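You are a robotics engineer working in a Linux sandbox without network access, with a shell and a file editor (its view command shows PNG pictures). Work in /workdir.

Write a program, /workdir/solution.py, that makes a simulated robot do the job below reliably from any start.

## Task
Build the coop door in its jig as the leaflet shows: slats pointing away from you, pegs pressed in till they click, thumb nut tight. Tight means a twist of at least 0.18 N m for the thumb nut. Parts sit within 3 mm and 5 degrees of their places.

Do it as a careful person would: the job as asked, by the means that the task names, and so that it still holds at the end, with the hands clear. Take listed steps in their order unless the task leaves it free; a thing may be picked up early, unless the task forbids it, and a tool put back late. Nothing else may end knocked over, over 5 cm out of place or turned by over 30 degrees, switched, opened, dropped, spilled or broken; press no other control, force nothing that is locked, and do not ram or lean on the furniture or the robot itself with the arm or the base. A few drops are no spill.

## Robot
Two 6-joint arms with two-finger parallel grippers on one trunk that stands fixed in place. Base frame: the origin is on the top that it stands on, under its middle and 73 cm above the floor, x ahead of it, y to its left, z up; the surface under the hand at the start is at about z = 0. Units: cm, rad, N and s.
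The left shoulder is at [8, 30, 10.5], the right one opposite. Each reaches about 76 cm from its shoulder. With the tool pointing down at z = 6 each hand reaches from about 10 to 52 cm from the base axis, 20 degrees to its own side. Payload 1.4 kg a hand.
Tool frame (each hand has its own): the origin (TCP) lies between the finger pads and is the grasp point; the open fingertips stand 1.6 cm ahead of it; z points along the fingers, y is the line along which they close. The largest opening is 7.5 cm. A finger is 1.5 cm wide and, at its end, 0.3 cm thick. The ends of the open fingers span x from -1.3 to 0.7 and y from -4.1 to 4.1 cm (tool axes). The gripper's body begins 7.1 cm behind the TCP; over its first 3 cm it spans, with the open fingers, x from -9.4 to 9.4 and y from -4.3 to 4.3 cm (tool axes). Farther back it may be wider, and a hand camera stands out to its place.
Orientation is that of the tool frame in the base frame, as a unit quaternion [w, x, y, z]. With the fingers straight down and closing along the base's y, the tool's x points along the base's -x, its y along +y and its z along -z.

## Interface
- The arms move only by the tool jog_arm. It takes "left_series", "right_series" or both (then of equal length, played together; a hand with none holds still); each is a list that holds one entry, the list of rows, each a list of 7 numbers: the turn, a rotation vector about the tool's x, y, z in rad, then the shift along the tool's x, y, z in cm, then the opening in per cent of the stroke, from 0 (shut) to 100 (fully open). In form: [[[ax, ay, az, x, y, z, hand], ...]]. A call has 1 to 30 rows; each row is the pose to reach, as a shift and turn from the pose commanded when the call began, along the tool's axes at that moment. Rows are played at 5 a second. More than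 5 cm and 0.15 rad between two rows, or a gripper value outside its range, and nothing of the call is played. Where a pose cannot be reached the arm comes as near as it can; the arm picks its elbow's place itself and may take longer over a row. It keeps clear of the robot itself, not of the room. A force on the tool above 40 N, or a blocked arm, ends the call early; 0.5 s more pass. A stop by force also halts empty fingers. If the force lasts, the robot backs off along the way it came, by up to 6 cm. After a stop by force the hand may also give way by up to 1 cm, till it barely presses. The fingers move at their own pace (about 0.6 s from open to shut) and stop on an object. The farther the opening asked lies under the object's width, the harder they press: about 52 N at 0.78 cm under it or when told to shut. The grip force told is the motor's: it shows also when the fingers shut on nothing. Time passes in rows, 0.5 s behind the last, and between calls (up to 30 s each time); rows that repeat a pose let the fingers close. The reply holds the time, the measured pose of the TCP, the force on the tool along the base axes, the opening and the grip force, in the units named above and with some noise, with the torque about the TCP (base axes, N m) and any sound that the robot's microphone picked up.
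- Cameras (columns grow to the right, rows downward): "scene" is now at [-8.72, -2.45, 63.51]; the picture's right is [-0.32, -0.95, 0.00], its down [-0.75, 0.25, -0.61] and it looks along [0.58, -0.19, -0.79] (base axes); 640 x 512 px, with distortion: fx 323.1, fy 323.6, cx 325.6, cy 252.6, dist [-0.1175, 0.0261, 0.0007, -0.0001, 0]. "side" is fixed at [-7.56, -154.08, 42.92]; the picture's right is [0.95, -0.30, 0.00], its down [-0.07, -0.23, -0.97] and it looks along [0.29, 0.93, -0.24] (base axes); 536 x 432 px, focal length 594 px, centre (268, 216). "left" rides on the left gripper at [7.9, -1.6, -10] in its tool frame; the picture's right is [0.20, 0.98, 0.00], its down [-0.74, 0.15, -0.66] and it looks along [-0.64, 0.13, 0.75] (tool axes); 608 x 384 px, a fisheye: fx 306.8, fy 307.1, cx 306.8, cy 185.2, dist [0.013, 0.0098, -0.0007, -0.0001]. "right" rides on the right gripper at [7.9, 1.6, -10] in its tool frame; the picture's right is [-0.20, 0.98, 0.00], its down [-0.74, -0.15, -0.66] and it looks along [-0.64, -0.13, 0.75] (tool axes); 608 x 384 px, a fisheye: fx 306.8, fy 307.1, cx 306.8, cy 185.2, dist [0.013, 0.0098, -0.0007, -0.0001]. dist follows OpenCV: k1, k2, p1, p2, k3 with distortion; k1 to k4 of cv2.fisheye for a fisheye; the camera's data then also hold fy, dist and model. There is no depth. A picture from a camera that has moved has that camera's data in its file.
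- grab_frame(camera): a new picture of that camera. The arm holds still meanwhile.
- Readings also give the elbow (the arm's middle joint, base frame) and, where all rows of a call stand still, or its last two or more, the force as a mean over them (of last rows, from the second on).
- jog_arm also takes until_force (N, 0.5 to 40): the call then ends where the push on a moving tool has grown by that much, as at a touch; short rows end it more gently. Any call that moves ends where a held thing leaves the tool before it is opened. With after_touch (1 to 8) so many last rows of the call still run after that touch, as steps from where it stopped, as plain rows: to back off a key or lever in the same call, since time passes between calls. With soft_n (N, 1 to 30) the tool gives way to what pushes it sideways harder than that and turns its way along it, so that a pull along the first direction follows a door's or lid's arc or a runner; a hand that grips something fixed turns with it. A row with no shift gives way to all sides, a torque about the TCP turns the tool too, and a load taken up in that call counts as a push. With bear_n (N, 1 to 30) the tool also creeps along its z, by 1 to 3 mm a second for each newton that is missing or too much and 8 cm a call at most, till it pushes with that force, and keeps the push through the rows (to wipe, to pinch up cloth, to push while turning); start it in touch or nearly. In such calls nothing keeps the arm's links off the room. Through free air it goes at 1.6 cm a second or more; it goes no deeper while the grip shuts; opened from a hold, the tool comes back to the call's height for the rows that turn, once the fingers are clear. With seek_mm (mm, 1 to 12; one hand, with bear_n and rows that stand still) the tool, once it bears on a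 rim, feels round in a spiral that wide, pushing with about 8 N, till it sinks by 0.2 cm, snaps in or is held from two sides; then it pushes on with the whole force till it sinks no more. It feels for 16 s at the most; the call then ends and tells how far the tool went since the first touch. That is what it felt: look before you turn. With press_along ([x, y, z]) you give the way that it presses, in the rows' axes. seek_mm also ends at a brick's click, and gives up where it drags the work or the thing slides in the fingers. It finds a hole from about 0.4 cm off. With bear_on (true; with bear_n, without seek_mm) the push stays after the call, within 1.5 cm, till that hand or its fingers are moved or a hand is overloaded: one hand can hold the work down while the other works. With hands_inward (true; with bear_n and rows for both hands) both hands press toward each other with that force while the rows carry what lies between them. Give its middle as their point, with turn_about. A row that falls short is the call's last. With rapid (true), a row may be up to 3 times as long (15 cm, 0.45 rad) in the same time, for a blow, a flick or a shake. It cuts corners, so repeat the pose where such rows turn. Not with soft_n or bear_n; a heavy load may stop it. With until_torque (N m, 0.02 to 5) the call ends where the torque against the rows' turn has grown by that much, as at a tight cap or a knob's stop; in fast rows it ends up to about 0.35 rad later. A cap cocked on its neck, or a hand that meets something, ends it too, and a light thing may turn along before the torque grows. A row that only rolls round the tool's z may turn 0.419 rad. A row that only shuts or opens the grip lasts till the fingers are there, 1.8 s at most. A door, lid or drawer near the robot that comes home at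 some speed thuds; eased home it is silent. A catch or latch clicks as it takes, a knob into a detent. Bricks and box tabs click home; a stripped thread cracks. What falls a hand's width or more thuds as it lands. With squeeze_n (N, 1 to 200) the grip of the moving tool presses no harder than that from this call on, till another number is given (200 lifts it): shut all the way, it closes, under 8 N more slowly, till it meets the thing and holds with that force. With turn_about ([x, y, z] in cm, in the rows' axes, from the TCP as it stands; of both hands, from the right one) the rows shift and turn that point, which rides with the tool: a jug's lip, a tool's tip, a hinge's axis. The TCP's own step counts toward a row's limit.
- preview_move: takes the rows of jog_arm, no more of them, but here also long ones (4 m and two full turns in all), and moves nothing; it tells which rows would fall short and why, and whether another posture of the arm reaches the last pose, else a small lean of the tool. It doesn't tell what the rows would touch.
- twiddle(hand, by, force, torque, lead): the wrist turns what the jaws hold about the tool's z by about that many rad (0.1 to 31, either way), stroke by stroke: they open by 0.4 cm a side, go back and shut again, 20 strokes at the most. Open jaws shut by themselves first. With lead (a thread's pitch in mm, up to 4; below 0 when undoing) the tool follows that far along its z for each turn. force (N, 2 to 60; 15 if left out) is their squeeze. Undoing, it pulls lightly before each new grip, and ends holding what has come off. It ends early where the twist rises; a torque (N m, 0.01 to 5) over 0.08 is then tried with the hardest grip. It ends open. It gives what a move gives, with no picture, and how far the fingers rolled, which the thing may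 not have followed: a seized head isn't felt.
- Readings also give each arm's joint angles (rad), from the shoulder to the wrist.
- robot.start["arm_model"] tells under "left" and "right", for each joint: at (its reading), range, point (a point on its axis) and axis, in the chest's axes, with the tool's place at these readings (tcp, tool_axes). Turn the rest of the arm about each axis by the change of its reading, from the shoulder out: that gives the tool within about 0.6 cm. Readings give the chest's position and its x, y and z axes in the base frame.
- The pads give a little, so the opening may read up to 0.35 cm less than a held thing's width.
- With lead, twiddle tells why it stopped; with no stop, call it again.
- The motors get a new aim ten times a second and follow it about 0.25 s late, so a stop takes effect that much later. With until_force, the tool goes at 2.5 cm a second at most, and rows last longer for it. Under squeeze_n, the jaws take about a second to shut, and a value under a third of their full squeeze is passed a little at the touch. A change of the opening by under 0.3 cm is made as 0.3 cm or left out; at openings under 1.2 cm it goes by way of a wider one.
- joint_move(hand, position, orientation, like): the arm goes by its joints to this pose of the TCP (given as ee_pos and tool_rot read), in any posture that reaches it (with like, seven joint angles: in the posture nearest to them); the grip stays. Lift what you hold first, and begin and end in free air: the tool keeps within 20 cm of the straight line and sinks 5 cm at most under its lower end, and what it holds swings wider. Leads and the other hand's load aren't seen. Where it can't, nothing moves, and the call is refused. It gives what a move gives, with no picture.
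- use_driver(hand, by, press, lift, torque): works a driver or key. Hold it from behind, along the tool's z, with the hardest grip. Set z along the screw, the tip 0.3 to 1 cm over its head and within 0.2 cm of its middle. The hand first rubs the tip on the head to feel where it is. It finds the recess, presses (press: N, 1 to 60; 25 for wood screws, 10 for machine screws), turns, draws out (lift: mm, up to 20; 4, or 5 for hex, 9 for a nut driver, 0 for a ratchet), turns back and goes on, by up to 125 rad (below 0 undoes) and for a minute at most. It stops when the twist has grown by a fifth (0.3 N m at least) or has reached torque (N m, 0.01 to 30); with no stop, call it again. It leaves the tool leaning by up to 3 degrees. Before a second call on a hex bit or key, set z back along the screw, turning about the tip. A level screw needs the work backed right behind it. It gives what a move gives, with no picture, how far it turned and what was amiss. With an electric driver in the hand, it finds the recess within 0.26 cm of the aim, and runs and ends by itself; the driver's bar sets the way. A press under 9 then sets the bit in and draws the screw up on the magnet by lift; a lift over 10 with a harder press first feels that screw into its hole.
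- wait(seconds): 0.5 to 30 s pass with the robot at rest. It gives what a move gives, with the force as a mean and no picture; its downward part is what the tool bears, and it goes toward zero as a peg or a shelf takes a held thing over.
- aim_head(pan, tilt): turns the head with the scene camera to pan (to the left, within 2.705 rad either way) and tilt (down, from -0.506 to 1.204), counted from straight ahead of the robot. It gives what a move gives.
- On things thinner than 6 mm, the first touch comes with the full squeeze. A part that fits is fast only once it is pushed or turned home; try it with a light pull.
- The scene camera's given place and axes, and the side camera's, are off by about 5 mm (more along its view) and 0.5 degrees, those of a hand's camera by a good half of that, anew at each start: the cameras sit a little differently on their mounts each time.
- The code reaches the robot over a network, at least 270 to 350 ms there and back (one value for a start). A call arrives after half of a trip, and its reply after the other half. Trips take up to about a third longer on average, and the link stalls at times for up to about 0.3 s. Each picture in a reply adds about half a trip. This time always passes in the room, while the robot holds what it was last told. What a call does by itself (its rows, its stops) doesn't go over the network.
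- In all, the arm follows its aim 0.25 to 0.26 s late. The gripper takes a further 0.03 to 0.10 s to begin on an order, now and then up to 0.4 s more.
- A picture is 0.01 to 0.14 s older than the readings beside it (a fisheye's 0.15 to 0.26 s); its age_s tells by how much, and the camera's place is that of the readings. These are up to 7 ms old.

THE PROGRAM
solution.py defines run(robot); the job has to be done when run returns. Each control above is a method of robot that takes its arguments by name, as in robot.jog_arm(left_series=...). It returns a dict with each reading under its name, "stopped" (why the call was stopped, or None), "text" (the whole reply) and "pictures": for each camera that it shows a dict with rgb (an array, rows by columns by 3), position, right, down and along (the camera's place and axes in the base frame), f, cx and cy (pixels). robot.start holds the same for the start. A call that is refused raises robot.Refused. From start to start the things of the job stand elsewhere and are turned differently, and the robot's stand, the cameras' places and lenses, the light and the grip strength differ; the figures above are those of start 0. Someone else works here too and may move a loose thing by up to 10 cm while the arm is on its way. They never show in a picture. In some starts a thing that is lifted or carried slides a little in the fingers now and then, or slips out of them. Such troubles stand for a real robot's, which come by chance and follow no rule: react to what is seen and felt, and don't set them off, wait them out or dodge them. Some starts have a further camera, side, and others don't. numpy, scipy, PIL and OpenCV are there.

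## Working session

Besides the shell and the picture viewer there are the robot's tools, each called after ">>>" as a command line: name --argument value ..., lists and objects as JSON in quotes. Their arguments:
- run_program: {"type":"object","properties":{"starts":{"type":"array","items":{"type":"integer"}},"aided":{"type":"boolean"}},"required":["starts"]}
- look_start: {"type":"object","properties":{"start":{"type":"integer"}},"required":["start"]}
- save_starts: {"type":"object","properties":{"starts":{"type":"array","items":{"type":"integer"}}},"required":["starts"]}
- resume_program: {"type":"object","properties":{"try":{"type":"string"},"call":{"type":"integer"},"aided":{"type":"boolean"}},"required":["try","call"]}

Start 0 reads:
t: 0.0
left_ee_pos: [39.92, 29.65, 12.96]
left_tool_rot: [0.004, -0.004, 1.0, -0.003]
left_wrist_force: [-1.4, -0.1, -0.2]
left_ft_torque: [-0.01, -0.01, 0.0]
left_gripper_width: 7.5
left_grasp_force: 0.1
left_joint angles: [0.005, 0.433, 0.0, 1.278, 1.424, 1.564, 0.014]
left_elbow: [19.1, 29.9, 34.5]
right_ee_pos: [8.69, -64.22, 13.16]
right_tool_rot: [0.001, 0.005, 1.0, -0.005]
right_wrist_force: [-0.1, 0.8, -0.7]
right_ft_torque: [-0.03, -0.01, 0.0]
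right_gripper_width: 7.5
right_grasp_force: 0.0
right_joint angles: [-1.367, 0.291, 0.0, 1.466, 1.375, 1.573, -1.356]
right_elbow: [7.9, -39.39, 35.8]
chest position: [0.01, 0.01, 10.49]
chest axes: [[1.0, 0.0, 0.0], [0.0, 1.0, 0.0], [0.0, 0.0, 1.0]]
head pan, tilt: [-0.325, 0.916]
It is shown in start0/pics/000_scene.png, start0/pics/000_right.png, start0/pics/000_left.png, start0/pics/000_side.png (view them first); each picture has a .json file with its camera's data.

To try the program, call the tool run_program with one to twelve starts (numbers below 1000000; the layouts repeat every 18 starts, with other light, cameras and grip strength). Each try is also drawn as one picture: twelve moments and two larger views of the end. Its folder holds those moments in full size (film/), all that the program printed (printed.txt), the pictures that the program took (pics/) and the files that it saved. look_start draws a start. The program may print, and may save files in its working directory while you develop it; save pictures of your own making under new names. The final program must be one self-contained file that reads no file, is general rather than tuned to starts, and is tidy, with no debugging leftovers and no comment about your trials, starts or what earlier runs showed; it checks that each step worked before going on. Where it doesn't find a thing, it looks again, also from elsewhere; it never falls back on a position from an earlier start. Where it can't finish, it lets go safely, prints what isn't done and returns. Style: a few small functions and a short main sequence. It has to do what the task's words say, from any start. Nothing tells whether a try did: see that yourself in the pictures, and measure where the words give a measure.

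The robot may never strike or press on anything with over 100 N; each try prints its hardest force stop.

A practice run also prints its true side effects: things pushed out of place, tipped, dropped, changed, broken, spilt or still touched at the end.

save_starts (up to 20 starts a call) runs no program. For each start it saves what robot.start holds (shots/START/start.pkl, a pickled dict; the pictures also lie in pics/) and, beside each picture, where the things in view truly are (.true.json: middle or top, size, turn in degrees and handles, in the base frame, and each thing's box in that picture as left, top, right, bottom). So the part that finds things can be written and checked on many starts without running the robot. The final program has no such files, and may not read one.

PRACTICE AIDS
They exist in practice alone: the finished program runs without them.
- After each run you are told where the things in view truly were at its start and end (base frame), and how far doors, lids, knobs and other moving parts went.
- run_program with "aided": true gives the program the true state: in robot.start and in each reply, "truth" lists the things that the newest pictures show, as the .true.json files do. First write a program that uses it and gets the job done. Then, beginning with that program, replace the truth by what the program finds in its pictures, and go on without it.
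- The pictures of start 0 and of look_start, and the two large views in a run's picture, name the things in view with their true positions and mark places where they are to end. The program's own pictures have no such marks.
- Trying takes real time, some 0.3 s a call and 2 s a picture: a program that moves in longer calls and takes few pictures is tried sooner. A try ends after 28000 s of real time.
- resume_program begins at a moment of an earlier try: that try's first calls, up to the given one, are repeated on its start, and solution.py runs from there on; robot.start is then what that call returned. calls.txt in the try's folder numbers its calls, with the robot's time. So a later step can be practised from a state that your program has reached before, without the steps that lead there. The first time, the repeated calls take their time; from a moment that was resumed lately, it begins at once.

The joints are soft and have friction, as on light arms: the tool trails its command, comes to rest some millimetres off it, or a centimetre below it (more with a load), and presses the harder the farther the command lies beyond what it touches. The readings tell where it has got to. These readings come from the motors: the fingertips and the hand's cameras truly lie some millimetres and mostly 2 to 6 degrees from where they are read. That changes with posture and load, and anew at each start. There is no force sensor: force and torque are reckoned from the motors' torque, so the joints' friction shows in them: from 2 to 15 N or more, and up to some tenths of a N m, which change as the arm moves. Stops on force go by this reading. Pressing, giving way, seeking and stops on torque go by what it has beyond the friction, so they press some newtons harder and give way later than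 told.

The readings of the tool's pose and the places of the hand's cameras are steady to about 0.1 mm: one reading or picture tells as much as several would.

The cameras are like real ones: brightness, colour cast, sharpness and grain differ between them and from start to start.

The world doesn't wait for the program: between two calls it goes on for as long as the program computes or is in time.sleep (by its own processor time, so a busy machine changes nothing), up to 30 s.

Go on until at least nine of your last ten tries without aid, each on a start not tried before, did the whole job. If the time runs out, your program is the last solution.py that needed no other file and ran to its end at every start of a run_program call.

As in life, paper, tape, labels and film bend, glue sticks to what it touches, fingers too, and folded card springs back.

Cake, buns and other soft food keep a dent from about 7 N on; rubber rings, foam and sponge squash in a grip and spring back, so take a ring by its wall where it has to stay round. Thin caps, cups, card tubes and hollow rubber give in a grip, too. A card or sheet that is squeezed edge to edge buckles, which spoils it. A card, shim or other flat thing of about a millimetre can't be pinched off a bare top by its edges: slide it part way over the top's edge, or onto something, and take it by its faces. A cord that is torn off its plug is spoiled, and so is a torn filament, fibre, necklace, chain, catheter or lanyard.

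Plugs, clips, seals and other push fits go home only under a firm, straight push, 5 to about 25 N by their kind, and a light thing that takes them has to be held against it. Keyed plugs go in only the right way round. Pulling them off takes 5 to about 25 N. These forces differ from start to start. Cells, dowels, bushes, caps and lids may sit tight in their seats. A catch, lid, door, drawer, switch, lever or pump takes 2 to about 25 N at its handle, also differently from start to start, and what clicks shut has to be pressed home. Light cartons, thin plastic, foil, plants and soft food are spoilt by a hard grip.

```bash
cd /workdir; ls -laR . | head -50; cat start0/pics/*.json; nproc; python3 -c "import cv2, scipy, numpy; print(cv2.__version__, scipy.__version__, numpy.__version__)"
```

```text
.:
total 16
drwxr-xr-x  4 agent agent 4096 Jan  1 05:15 .
drwxr-xr-x 22 root  root  4096 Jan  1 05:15 ..
drwxr-xr-x  2 agent agent 4096 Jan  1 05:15 pics
drwxr-xr-x  3 agent agent 4096 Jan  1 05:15 start0

./pics:
total 8
drwxr-xr-x 2 agent agent 4096 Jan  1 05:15 .
drwxr-xr-x 4 agent agent 4096 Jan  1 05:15 ..

./start0:
total 12
drwxr-xr-x 3 agent agent 4096 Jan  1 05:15 .
drwxr-xr-x 4 agent agent 4096 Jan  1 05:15 ..
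drwxr-xr-x 2 agent agent 4096 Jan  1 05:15 pics

./start0/pics:
total 1564
drwxr-xr-x 2 agent agent   4096 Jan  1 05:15 .
drwxr-xr-x 3 agent agent   4096 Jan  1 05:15 ..
-rw-r--r-- 1 agent agent    272 Jan  1  1970 000_left.json
-rw-r--r-- 1 agent agent 268855 Jan  1  1970 000_left.png
-rw-r--r-- 1 agent agent    270 Jan  1  1970 000_right.json
-rw-r--r-- 1 agent agent 321315 Jan  1  1970 000_right.png
-rw-r--r-- 1 agent agent    275 Jan  1  1970 000_scene.json
-rw-r--r-- 1 agent agent 583746 Jan  1  1970 000_scene.png
-rw-r--r-- 1 agent agent    197 Jan  1  1970 000_side.json
-rw-r--r-- 1 agent agent 393967 Jan  1  1970 000_side.png
{"position": [31.95, 28.05, 22.92], "right": [-0.2128, 0.9771, -0.0064], "down": [0.7326, 0.1639, 0.6606], "along": [0.6465, 0.1359, -0.7507], "f": 306.8, "cx": 306.8, "cy": 185.2, "fy": 307.1, "dist": [0.013, 0.0098, -0.0007, -0.0001], "model": "fisheye", "age_s": 0.173}{"position": [0.82, -62.47, 23.23], "right": [0.213, 0.977, -0.0075], "down": [0.7365, -0.1555, 0.6582], "along": [0.642, -0.1458, -0.7527], "f": 306.8, "cx": 306.8, "cy": 185.2, "fy": 307.1, "dist": [0.013, 0.0098, -0.0007, -0.0001], "model": "fisheye", "age_s": 0.248}{"position": [-8.72, -2.45, 63.51], "right": [-0.3188, -0.9478, 0.0], "down": [-0.7517, 0.2528, -0.6091], "along": [0.5773, -0.1942, -0.7931], "f": 323.1, "cx": 325.6, "cy": 252.6, "fy": 323.6, "dist": [-0.1175, 0.0261, 0.0007, -0.0001, 0], "model": "radial", "age_s": 0.052}{"position": [-7.56, -154.08, 42.92], "right": [0.9536, -0.3011, 0.0], "down": [-0.0726, -0.2299, -0.9705], "along": [0.2922, 0.9255, -0.2411], "f": 593.5, "cx": 268.0, "cy": 216.0, "age_s": 0.054}2
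4.12.0 1.16.1 2.3.5
```

View /workdir/start0/pics/000_scene.png

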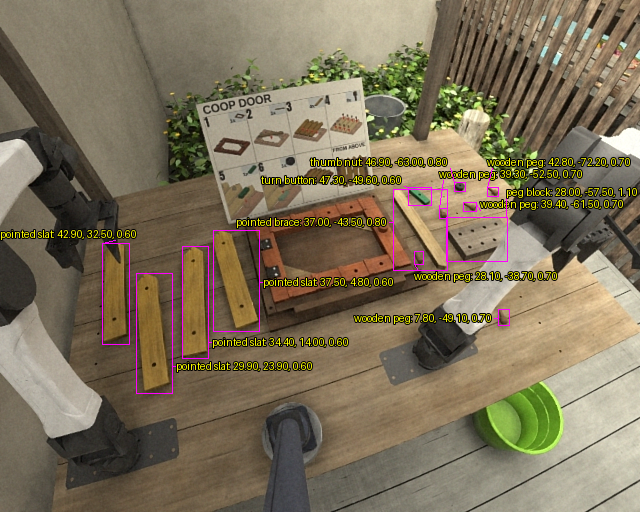

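View /workdir/start0/pics/000_right.png

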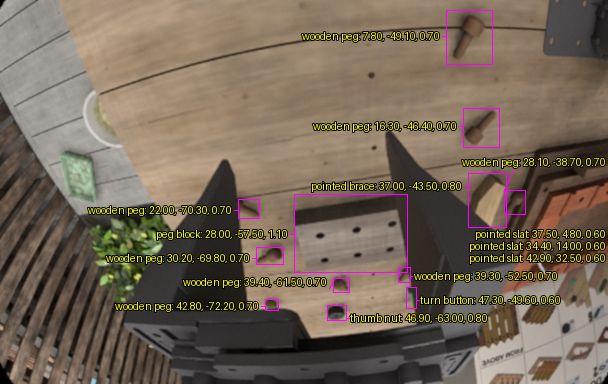

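View /workdir/start0/pics/000_left.png

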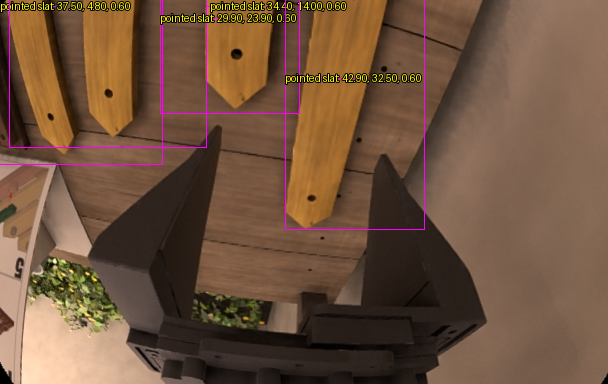

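View /workdir/start0/pics/000_side.png

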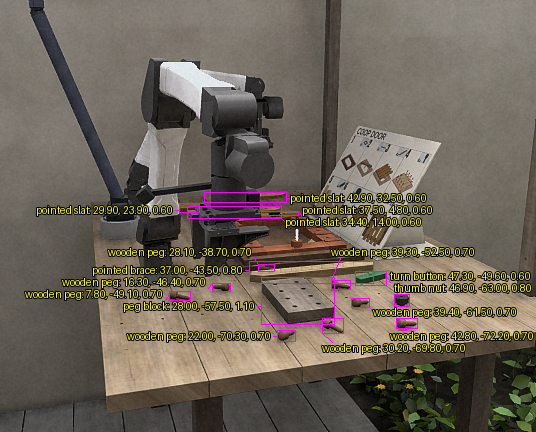

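>>> save_starts --starts '[0,1,2,3,4,5,6,7,8,9,10,11,12,13,14,15,16,17]'

```text
shots/0: start.pkl, pics/000_scene.true.json, pics/000_right.true.json, pics/000_left.true.json, pics/000_side.true.json
shots/1: start.pkl, pics/000_scene.true.json, pics/000_right.true.json, pics/000_left.true.json, pics/000_side.true.json
shots/2: start.pkl, pics/000_scene.true.json, pics/000_right.true.json, pics/000_left.true.json, pics/000_side.true.json
shots/3: start.pkl, pics/000_scene.true.json, pics/000_right.true.json, pics/000_left.true.json, pics/000_side.true.json
shots/4: start.pkl, pics/000_scene.true.json, pics/000_right.true.json, pics/000_left.true.json, pics/000_side.true.json
shots/5: start.pkl, pics/000_scene.true.json, pics/000_right.true.json, pics/000_left.true.json, pics/000_side.true.json
shots/6: start.pkl, pics/000_scene.true.json, pics/000_right.true.json, pics/000_left.true.json, pics/000_side.true.json
shots/7: start.pkl, pics/000_scene.true.json, pics/000_right.true.json, pics/000_left.true.json, pics/000_side.true.json
shots/8: start.pkl, pics/000_scene.true.json, pics/000_right.true.json, pics/000_left.true.json, pics/000_side.true.json
shots/9: start.pkl, pics/000_scene.true.json, pics/000_right.true.json, pics/000_left.true.json, pics/000_side.true.json
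shots/10: start.pkl, pics/000_scene.true.json, pics/000_right.true.json, pics/000_left.true.json, pics/000_side.true.json
shots/11: start.pkl, pics/000_scene.true.json, pics/000_right.true.json, pics/000_left.true.json, pics/000_side.true.json
shots/12: start.pkl, pics/000_scene.true.json, pics/000_right.true.json, pics/000_left.true.json, pics/000_side.true.json
shots/13: start.pkl, pics/000_scene.true.json, pics/000_right.true.json, pics/000_left.true.json, pics/000_side.true.json
shots/14: start.pkl, pics/000_scene.true.json, pics/000_right.true.json, pics/000_left.true.json, pics/000_side.true.json
shots/15: start.pkl, pics/000_scene.true.json, pics/000_right.true.json, pics/000_left.true.json, pics/000_side.true.json
shots/16: start.pkl, pics/000_scene.true.json, pics/000_right.true.json, pics/000_left.true.json, pics/000_side.true.json
shots/17: start.pkl, pics/000_scene.true.json, pics/000_right.true.json, pics/000_left.true.json, pics/000_side.true.json
```

```bash
cd /workdir; ls -la shots/0 shots/0/pics; cat shots/0/pics/000_scene.true.json; python3 -c "
import pickle
d=pickle.load(open('shots/0/start.pkl','rb'))
for k,v in d.items():
    if k=='pictures':
        for c,p in v.items(): print(c,{kk:(vv if kk!='rgb' else vv.shape) for kk,vv in p.items()})
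    else: print(k,':',v)
"
```

```text
shots/0:
total 3024
drwxr-xr-x  3 agent agent    4096 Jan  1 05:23 .
drwxr-xr-x 20 agent agent    4096 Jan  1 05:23 ..
drwxr-xr-x  2 agent agent    4096 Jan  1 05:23 pics
-rw-r--r--  1 agent agent 3083971 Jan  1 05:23 start.pkl

shots/0/pics:
total 1572
drwxr-xr-x 2 agent agent   4096 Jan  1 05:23 .
drwxr-xr-x 3 agent agent   4096 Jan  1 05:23 ..
-rw-r--r-- 1 agent agent    272 Jan  1  1970 000_left.json
-rw-r--r-- 1 agent agent 279457 Jan  1  1970 000_left.png
-rw-r--r-- 1 agent agent   2242 Jan  1  1970 000_left.true.json
-rw-r--r-- 1 agent agent    270 Jan  1  1970 000_right.json
-rw-r--r-- 1 agent agent 301637 Jan  1  1970 000_right.png
-rw-r--r-- 1 agent agent   2558 Jan  1  1970 000_right.true.json
-rw-r--r-- 1 agent agent    275 Jan  1  1970 000_scene.json
-rw-r--r-- 1 agent agent 586473 Jan  1  1970 000_scene.png
-rw-r--r-- 1 agent agent   2502 Jan  1  1970 000_scene.true.json
-rw-r--r-- 1 agent agent    197 Jan  1  1970 000_side.json
-rw-r--r-- 1 agent agent 392679 Jan  1  1970 000_side.png
-rw-r--r-- 1 agent agent   2589 Jan  1  1970 000_side.true.json
{"time_s": 0.0, "things": [{"name": "pointed brace", "centre": [37.0, -43.5, 0.8], "size": [28.1, 3.2, 1.6], "yaw": 0.0, "tilt": 0, "foot_top_z": [0.0, 1.7], "box": [393, 189, 447, 270]}, {"name": "pointed slat", "centre": [37.5, 4.8, 0.6], "size": [4.8, 28.2, 1.2], "yaw": -86.0, "tilt": 0, "foot_top_z": [0.0, 1.2], "box": [213, 230, 259, 331]}, {"name": "pointed slat", "centre": [34.4, 14.0, 0.6], "size": [4.8, 28.2, 1.2], "yaw": -94.0, "tilt": 0, "foot_top_z": [0.0, 1.2], "box": [182, 246, 208, 358]}, {"name": "pointed slat", "centre": [29.9, 23.9, 0.6], "size": [4.8, 28.2, 1.2], "yaw": -86.0, "tilt": 0, "foot_top_z": [0.0, 1.2], "box": [136, 273, 172, 393]}, {"name": "pointed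 slat", "centre": [42.9, 32.5, 0.6], "size": [4.8, 28.2, 1.2], "yaw": -86.0, "tilt": 0, "foot_top_z": [0.0, 1.2], "box": [102, 243, 129, 344]}, {"name": "turn button", "centre": [47.3, -49.6, 0.6], "size": [2.0, 6.8, 1.2], "yaw": -75.0, "tilt": 0, "foot_top_z": [0.0, 1.2], "box": [408, 187, 431, 205]}, {"name": "wooden peg", "centre": [39.4, -61.5, 0.7], "size": [1.6, 1.6, 3.8], "yaw": 19.0, "tilt": 79, "foot_top_z": [-0.5, 1.8], "box": [463, 202, 476, 211]}, {"name": "wooden peg", "centre": [39.3, -52.5, 0.7], "size": [1.6, 1.6, 3.8], "yaw": -15.0, "tilt": 79, "foot_top_z": [-0.5, 1.8], "box": [439, 208, 447, 218]}, {"name": "wooden peg", "centre": [16.3, -46.4, 0.7], "size": [1.6, 1.6, 3.8], "yaw": 130.0, "tilt": 79, "foot_top_z": [-0.5, 1.8]}, {"name": "wooden peg", "centre": [42.8, -72.2, 0.7], "size": [1.6, 1.6, 3.8], "yaw": 4.0, "tilt": 79, "foot_top_z": [-0.5, 1.8], "box": [487, 187, 498, 196]}, {"name": "wooden peg", "centre": [30.2, -69.8, 0.7], "size": [1.6, 1.6, 3.8], "yaw": -55.0, "tilt": 79, "foot_top_z": [-0.5, 1.8]}, {"name": "wooden peg", "centre": [28.1, -38.7, 0.7], "size": [1.6, 1.6, 3.8], "yaw": -8.0, "tilt": 79, "foot_top_z": [-0.5, 1.8], "box": [414, 251, 423, 264]}, {"name": "wooden peg", "centre": [22.0, -70.3, 0.7], "size": [1.6, 1.6, 3.8], "yaw": 36.0, "tilt": 79, "foot_top_z": [-0.5, 1.8]}, {"name": "wooden peg", "centre": [7.8, -49.1, 0.7], "size": [1.6, 1.6, 3.8], "yaw": -22.0, "tilt": 79, "foot_top_z": [-0.5, 1.8], "box": [498, 309, 509, 325]}, {"name": "thumb nut", "centre": [46.9, -63.0, 0.8], "size": [2.8, 2.8, 1.6], "yaw": 51.0, "tilt": 0, "foot_top_z": [0.0, 1.6], "box": [454, 182, 465, 191]}, {"name": "peg block", "centre": [28.0, -57.5, 1.1], "size": [16.0, 8.5, 2.2], "yaw": -90.0, "tilt": 0, "foot_top_z": [0.0, 2.2], "box": [446, 217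, 507, 261]}]}stopped : None
text : t: 0.0
left_ee_pos: [39.92, 29.65, 12.96]
left_tool_rot: [0.004, -0.004, 1.0, -0.003]
left_wrist_force: [-1.4, -0.1, -0.2]
left_ft_torque: [-0.01, -0.01, 0.0]
left_gripper_width: 7.5
left_grasp_force: 0.1
left_joint angles: [0.005, 0.433, 0.0, 1.278, 1.424, 1.564, 0.014]
left_elbow: [19.1, 29.9, 34.5]
right_ee_pos: [8.69, -64.22, 13.16]
right_tool_rot: [0.001, 0.005, 1.0, -0.005]
right_wrist_force: [-0.1, 0.8, -0.7]
right_ft_torque: [-0.03, -0.01, 0.0]
right_gripper_width: 7.5
right_grasp_force: 0.0
right_joint angles: [-1.367, 0.291, 0.0, 1.466, 1.375, 1.573, -1.356]
right_elbow: [7.9, -39.39, 35.8]
chest position: [0.01, 0.01, 10.49]
chest axes: [[1.0, 0.0, 0.0], [0.0, 1.0, 0.0], [0.0, 0.0, 1.0]]
head pan, tilt: [-0.325, 0.916]
t : 0.0
left_ee_pos : [39.92, 29.65, 12.96]
left_tool_rot : [0.004, -0.004, 1.0, -0.003]
left_wrist_force : [-1.4, -0.1, -0.2]
left_ft_torque : [-0.01, -0.01, 0.0]
left_gripper_width : 7.5
left_grasp_force : 0.1
left_joint angles : [0.005, 0.433, 0.0, 1.278, 1.424, 1.564, 0.014]
left_elbow : [19.1, 29.9, 34.5]
right_ee_pos : [8.69, -64.22, 13.16]
right_tool_rot : [0.001, 0.005, 1.0, -0.005]
right_wrist_force : [-0.1, 0.8, -0.7]
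right_ft_torque : [-0.03, -0.01, 0.0]
right_gripper_width : 7.5
right_grasp_force : 0.0
right_joint angles : [-1.367, 0.291, 0.0, 1.466, 1.375, 1.573, -1.356]
right_elbow : [7.9, -39.39, 35.8]
chest position : [0.01, 0.01, 10.49]
chest axes : [[1.0, 0.0, 0.0], [0.0, 1.0, 0.0], [0.0, 0.0, 1.0]]
head pan, tilt : [-0.325, 0.916]
scene {'position': array([-8.72, -2.45, 63.51]), 'right': array([-0.3188, -0.9478,  0.    ]), 'down': array([-0.7517,  0.2528, -0.6091]), 'along': array([ 0.5773, -0.1942, -0.7931]), 'f': 323.1, 'cx': 325.6, 'cy': 252.6, 'fy': 323.6, 'dist': array([-1.175e-01,  2.610e-02,  7.000e-04, -1.000e-04,  0.000e+00]), 'model': 'radial', 'age_s': 0.052, 'rgb': (512, 640, 3)}
right {'position': array([  0.82, -62.47,  23.23]), 'right': array([ 0.213 ,  0.977 , -0.0075]), 'down': array([ 0.7365, -0.1555,  0.6582]), 'along': array([ 0.642 , -0.1458, -0.7527]), 'f': 306.8, 'cx': 306.8, 'cy': 185.2, 'fy': 307.1, 'dist': array([ 0.013 ,  0.0098, -0.0007, -0.0001]), 'model': 'fisheye', 'age_s': 0.248, 'rgb': (384, 608, 3)}
left {'position': array([31.95, 28.05, 22.92]), 'right': array([-0.2128,  0.9771, -0.0064]), 'down': array([0.7326, 0.1639, 0.6606]), 'along': array([ 0.6465,  0.1359, -0.7507]), 'f': 306.8, 'cx': 306.8, 'cy': 185.2, 'fy': 307.1, 'dist': array([ 0.013 ,  0.0098, -0.0007, -0.0001]), 'model': 'fisheye', 'age_s': 0.173, 'rgb': (384, 608, 3)}
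side {'position': array([  -7.56, -154.08,   42.92]), 'right': array([ 0.9536, -0.3011,  0.    ]), 'down': array([-0.0726, -0.2299, -0.9705]), 'along': array([ 0.2922,  0.9255, -0.2411]), 'f': 593.5, 'cx': 268.0, 'cy': 216.0, 'age_s': 0.054, 'rgb': (432, 536, 3)}
arm_model : {'left': {'at': [0.00454, 0.43267, 0.0, 1.27758, 1.42471, 1.56399, 0.01414], 'range': [[-2.58309, 3.01942], [-1.53589, 2.05949], [0.0, 0.0], [0.03491, 3.05433], [-1.53589, 1.53589], [0.03491, 3.10669], [-2.05949, 2.05949]], 'point': [[6.0, 30.0, -4.09], [8.0, 29.99, 0.0], [8.0, 29.99, 0.0], [19.07, 29.94, 23.97], [44.16, 29.82, 26.51], [48.16, 29.81, 19.14], [44.24, 29.8, 15.58]], 'axis': [[0.0, 0.0, -1.0], [0.0045, 1.0, 0.0], [0.0, 0.0, 0.0], [0.0045, 1.0, 0.0], [0.0045, 1.0, 0.0], [1.0, -0.0045, 0.0067], [-0.0066, 0.0068, 1.0]], 'slides': [False, False, False, False, False, False, False], 'tcp': [39.92, 29.67, 2.45], 'tool_axes': [[-0.9999, -0.0095, -0.0066], [-0.0095, 0.9999, -0.0068], [0.0066, -0.0068, -1.0]]}, 'right': {'at': [-1.36659, 0.29095, 0.0, 1.46538, 1.37567, 1.57184, -1.35577], 'range': [[-2.58309, 3.01942], [-1.53589, 2.05949], [0.0, 0.0], [0.03491, 3.05433], [-1.53589, 1.53589], [0.03491, 3.10669], [-2.05949, 2.05949]], 'point': [[6.0, -30.0, -4.09], [6.41, -31.96, 0.0], [6.41, -31.96, 0.0], [7.94, -39.37, 25.29], [13.05, -64.04, 26.67], [13.86, -67.97, 19.31], [13.07, -64.14, 15.74]], 'axis': [[0.0, 0.0, 1.0], [0.9792, 0.2028, 0.0], [0.0, 0.0, 0.0], [0.9792, 0.2028, 0.0], [0.9792, 0.2028, 0.0], [-0.2028, 0.9792, -0.0096], [0.0009, -0.0097, -1.0]], 'slides': [False, False, False, False, False, False, False], 'tcp': [8.68, -64.22, 2.64], 'tool_axes': [[-0.9999, 0.0108, -0.001], [0.0108, 0.9999, -0.0096], [0.0009, -0.0097, -1.0]]}}
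```

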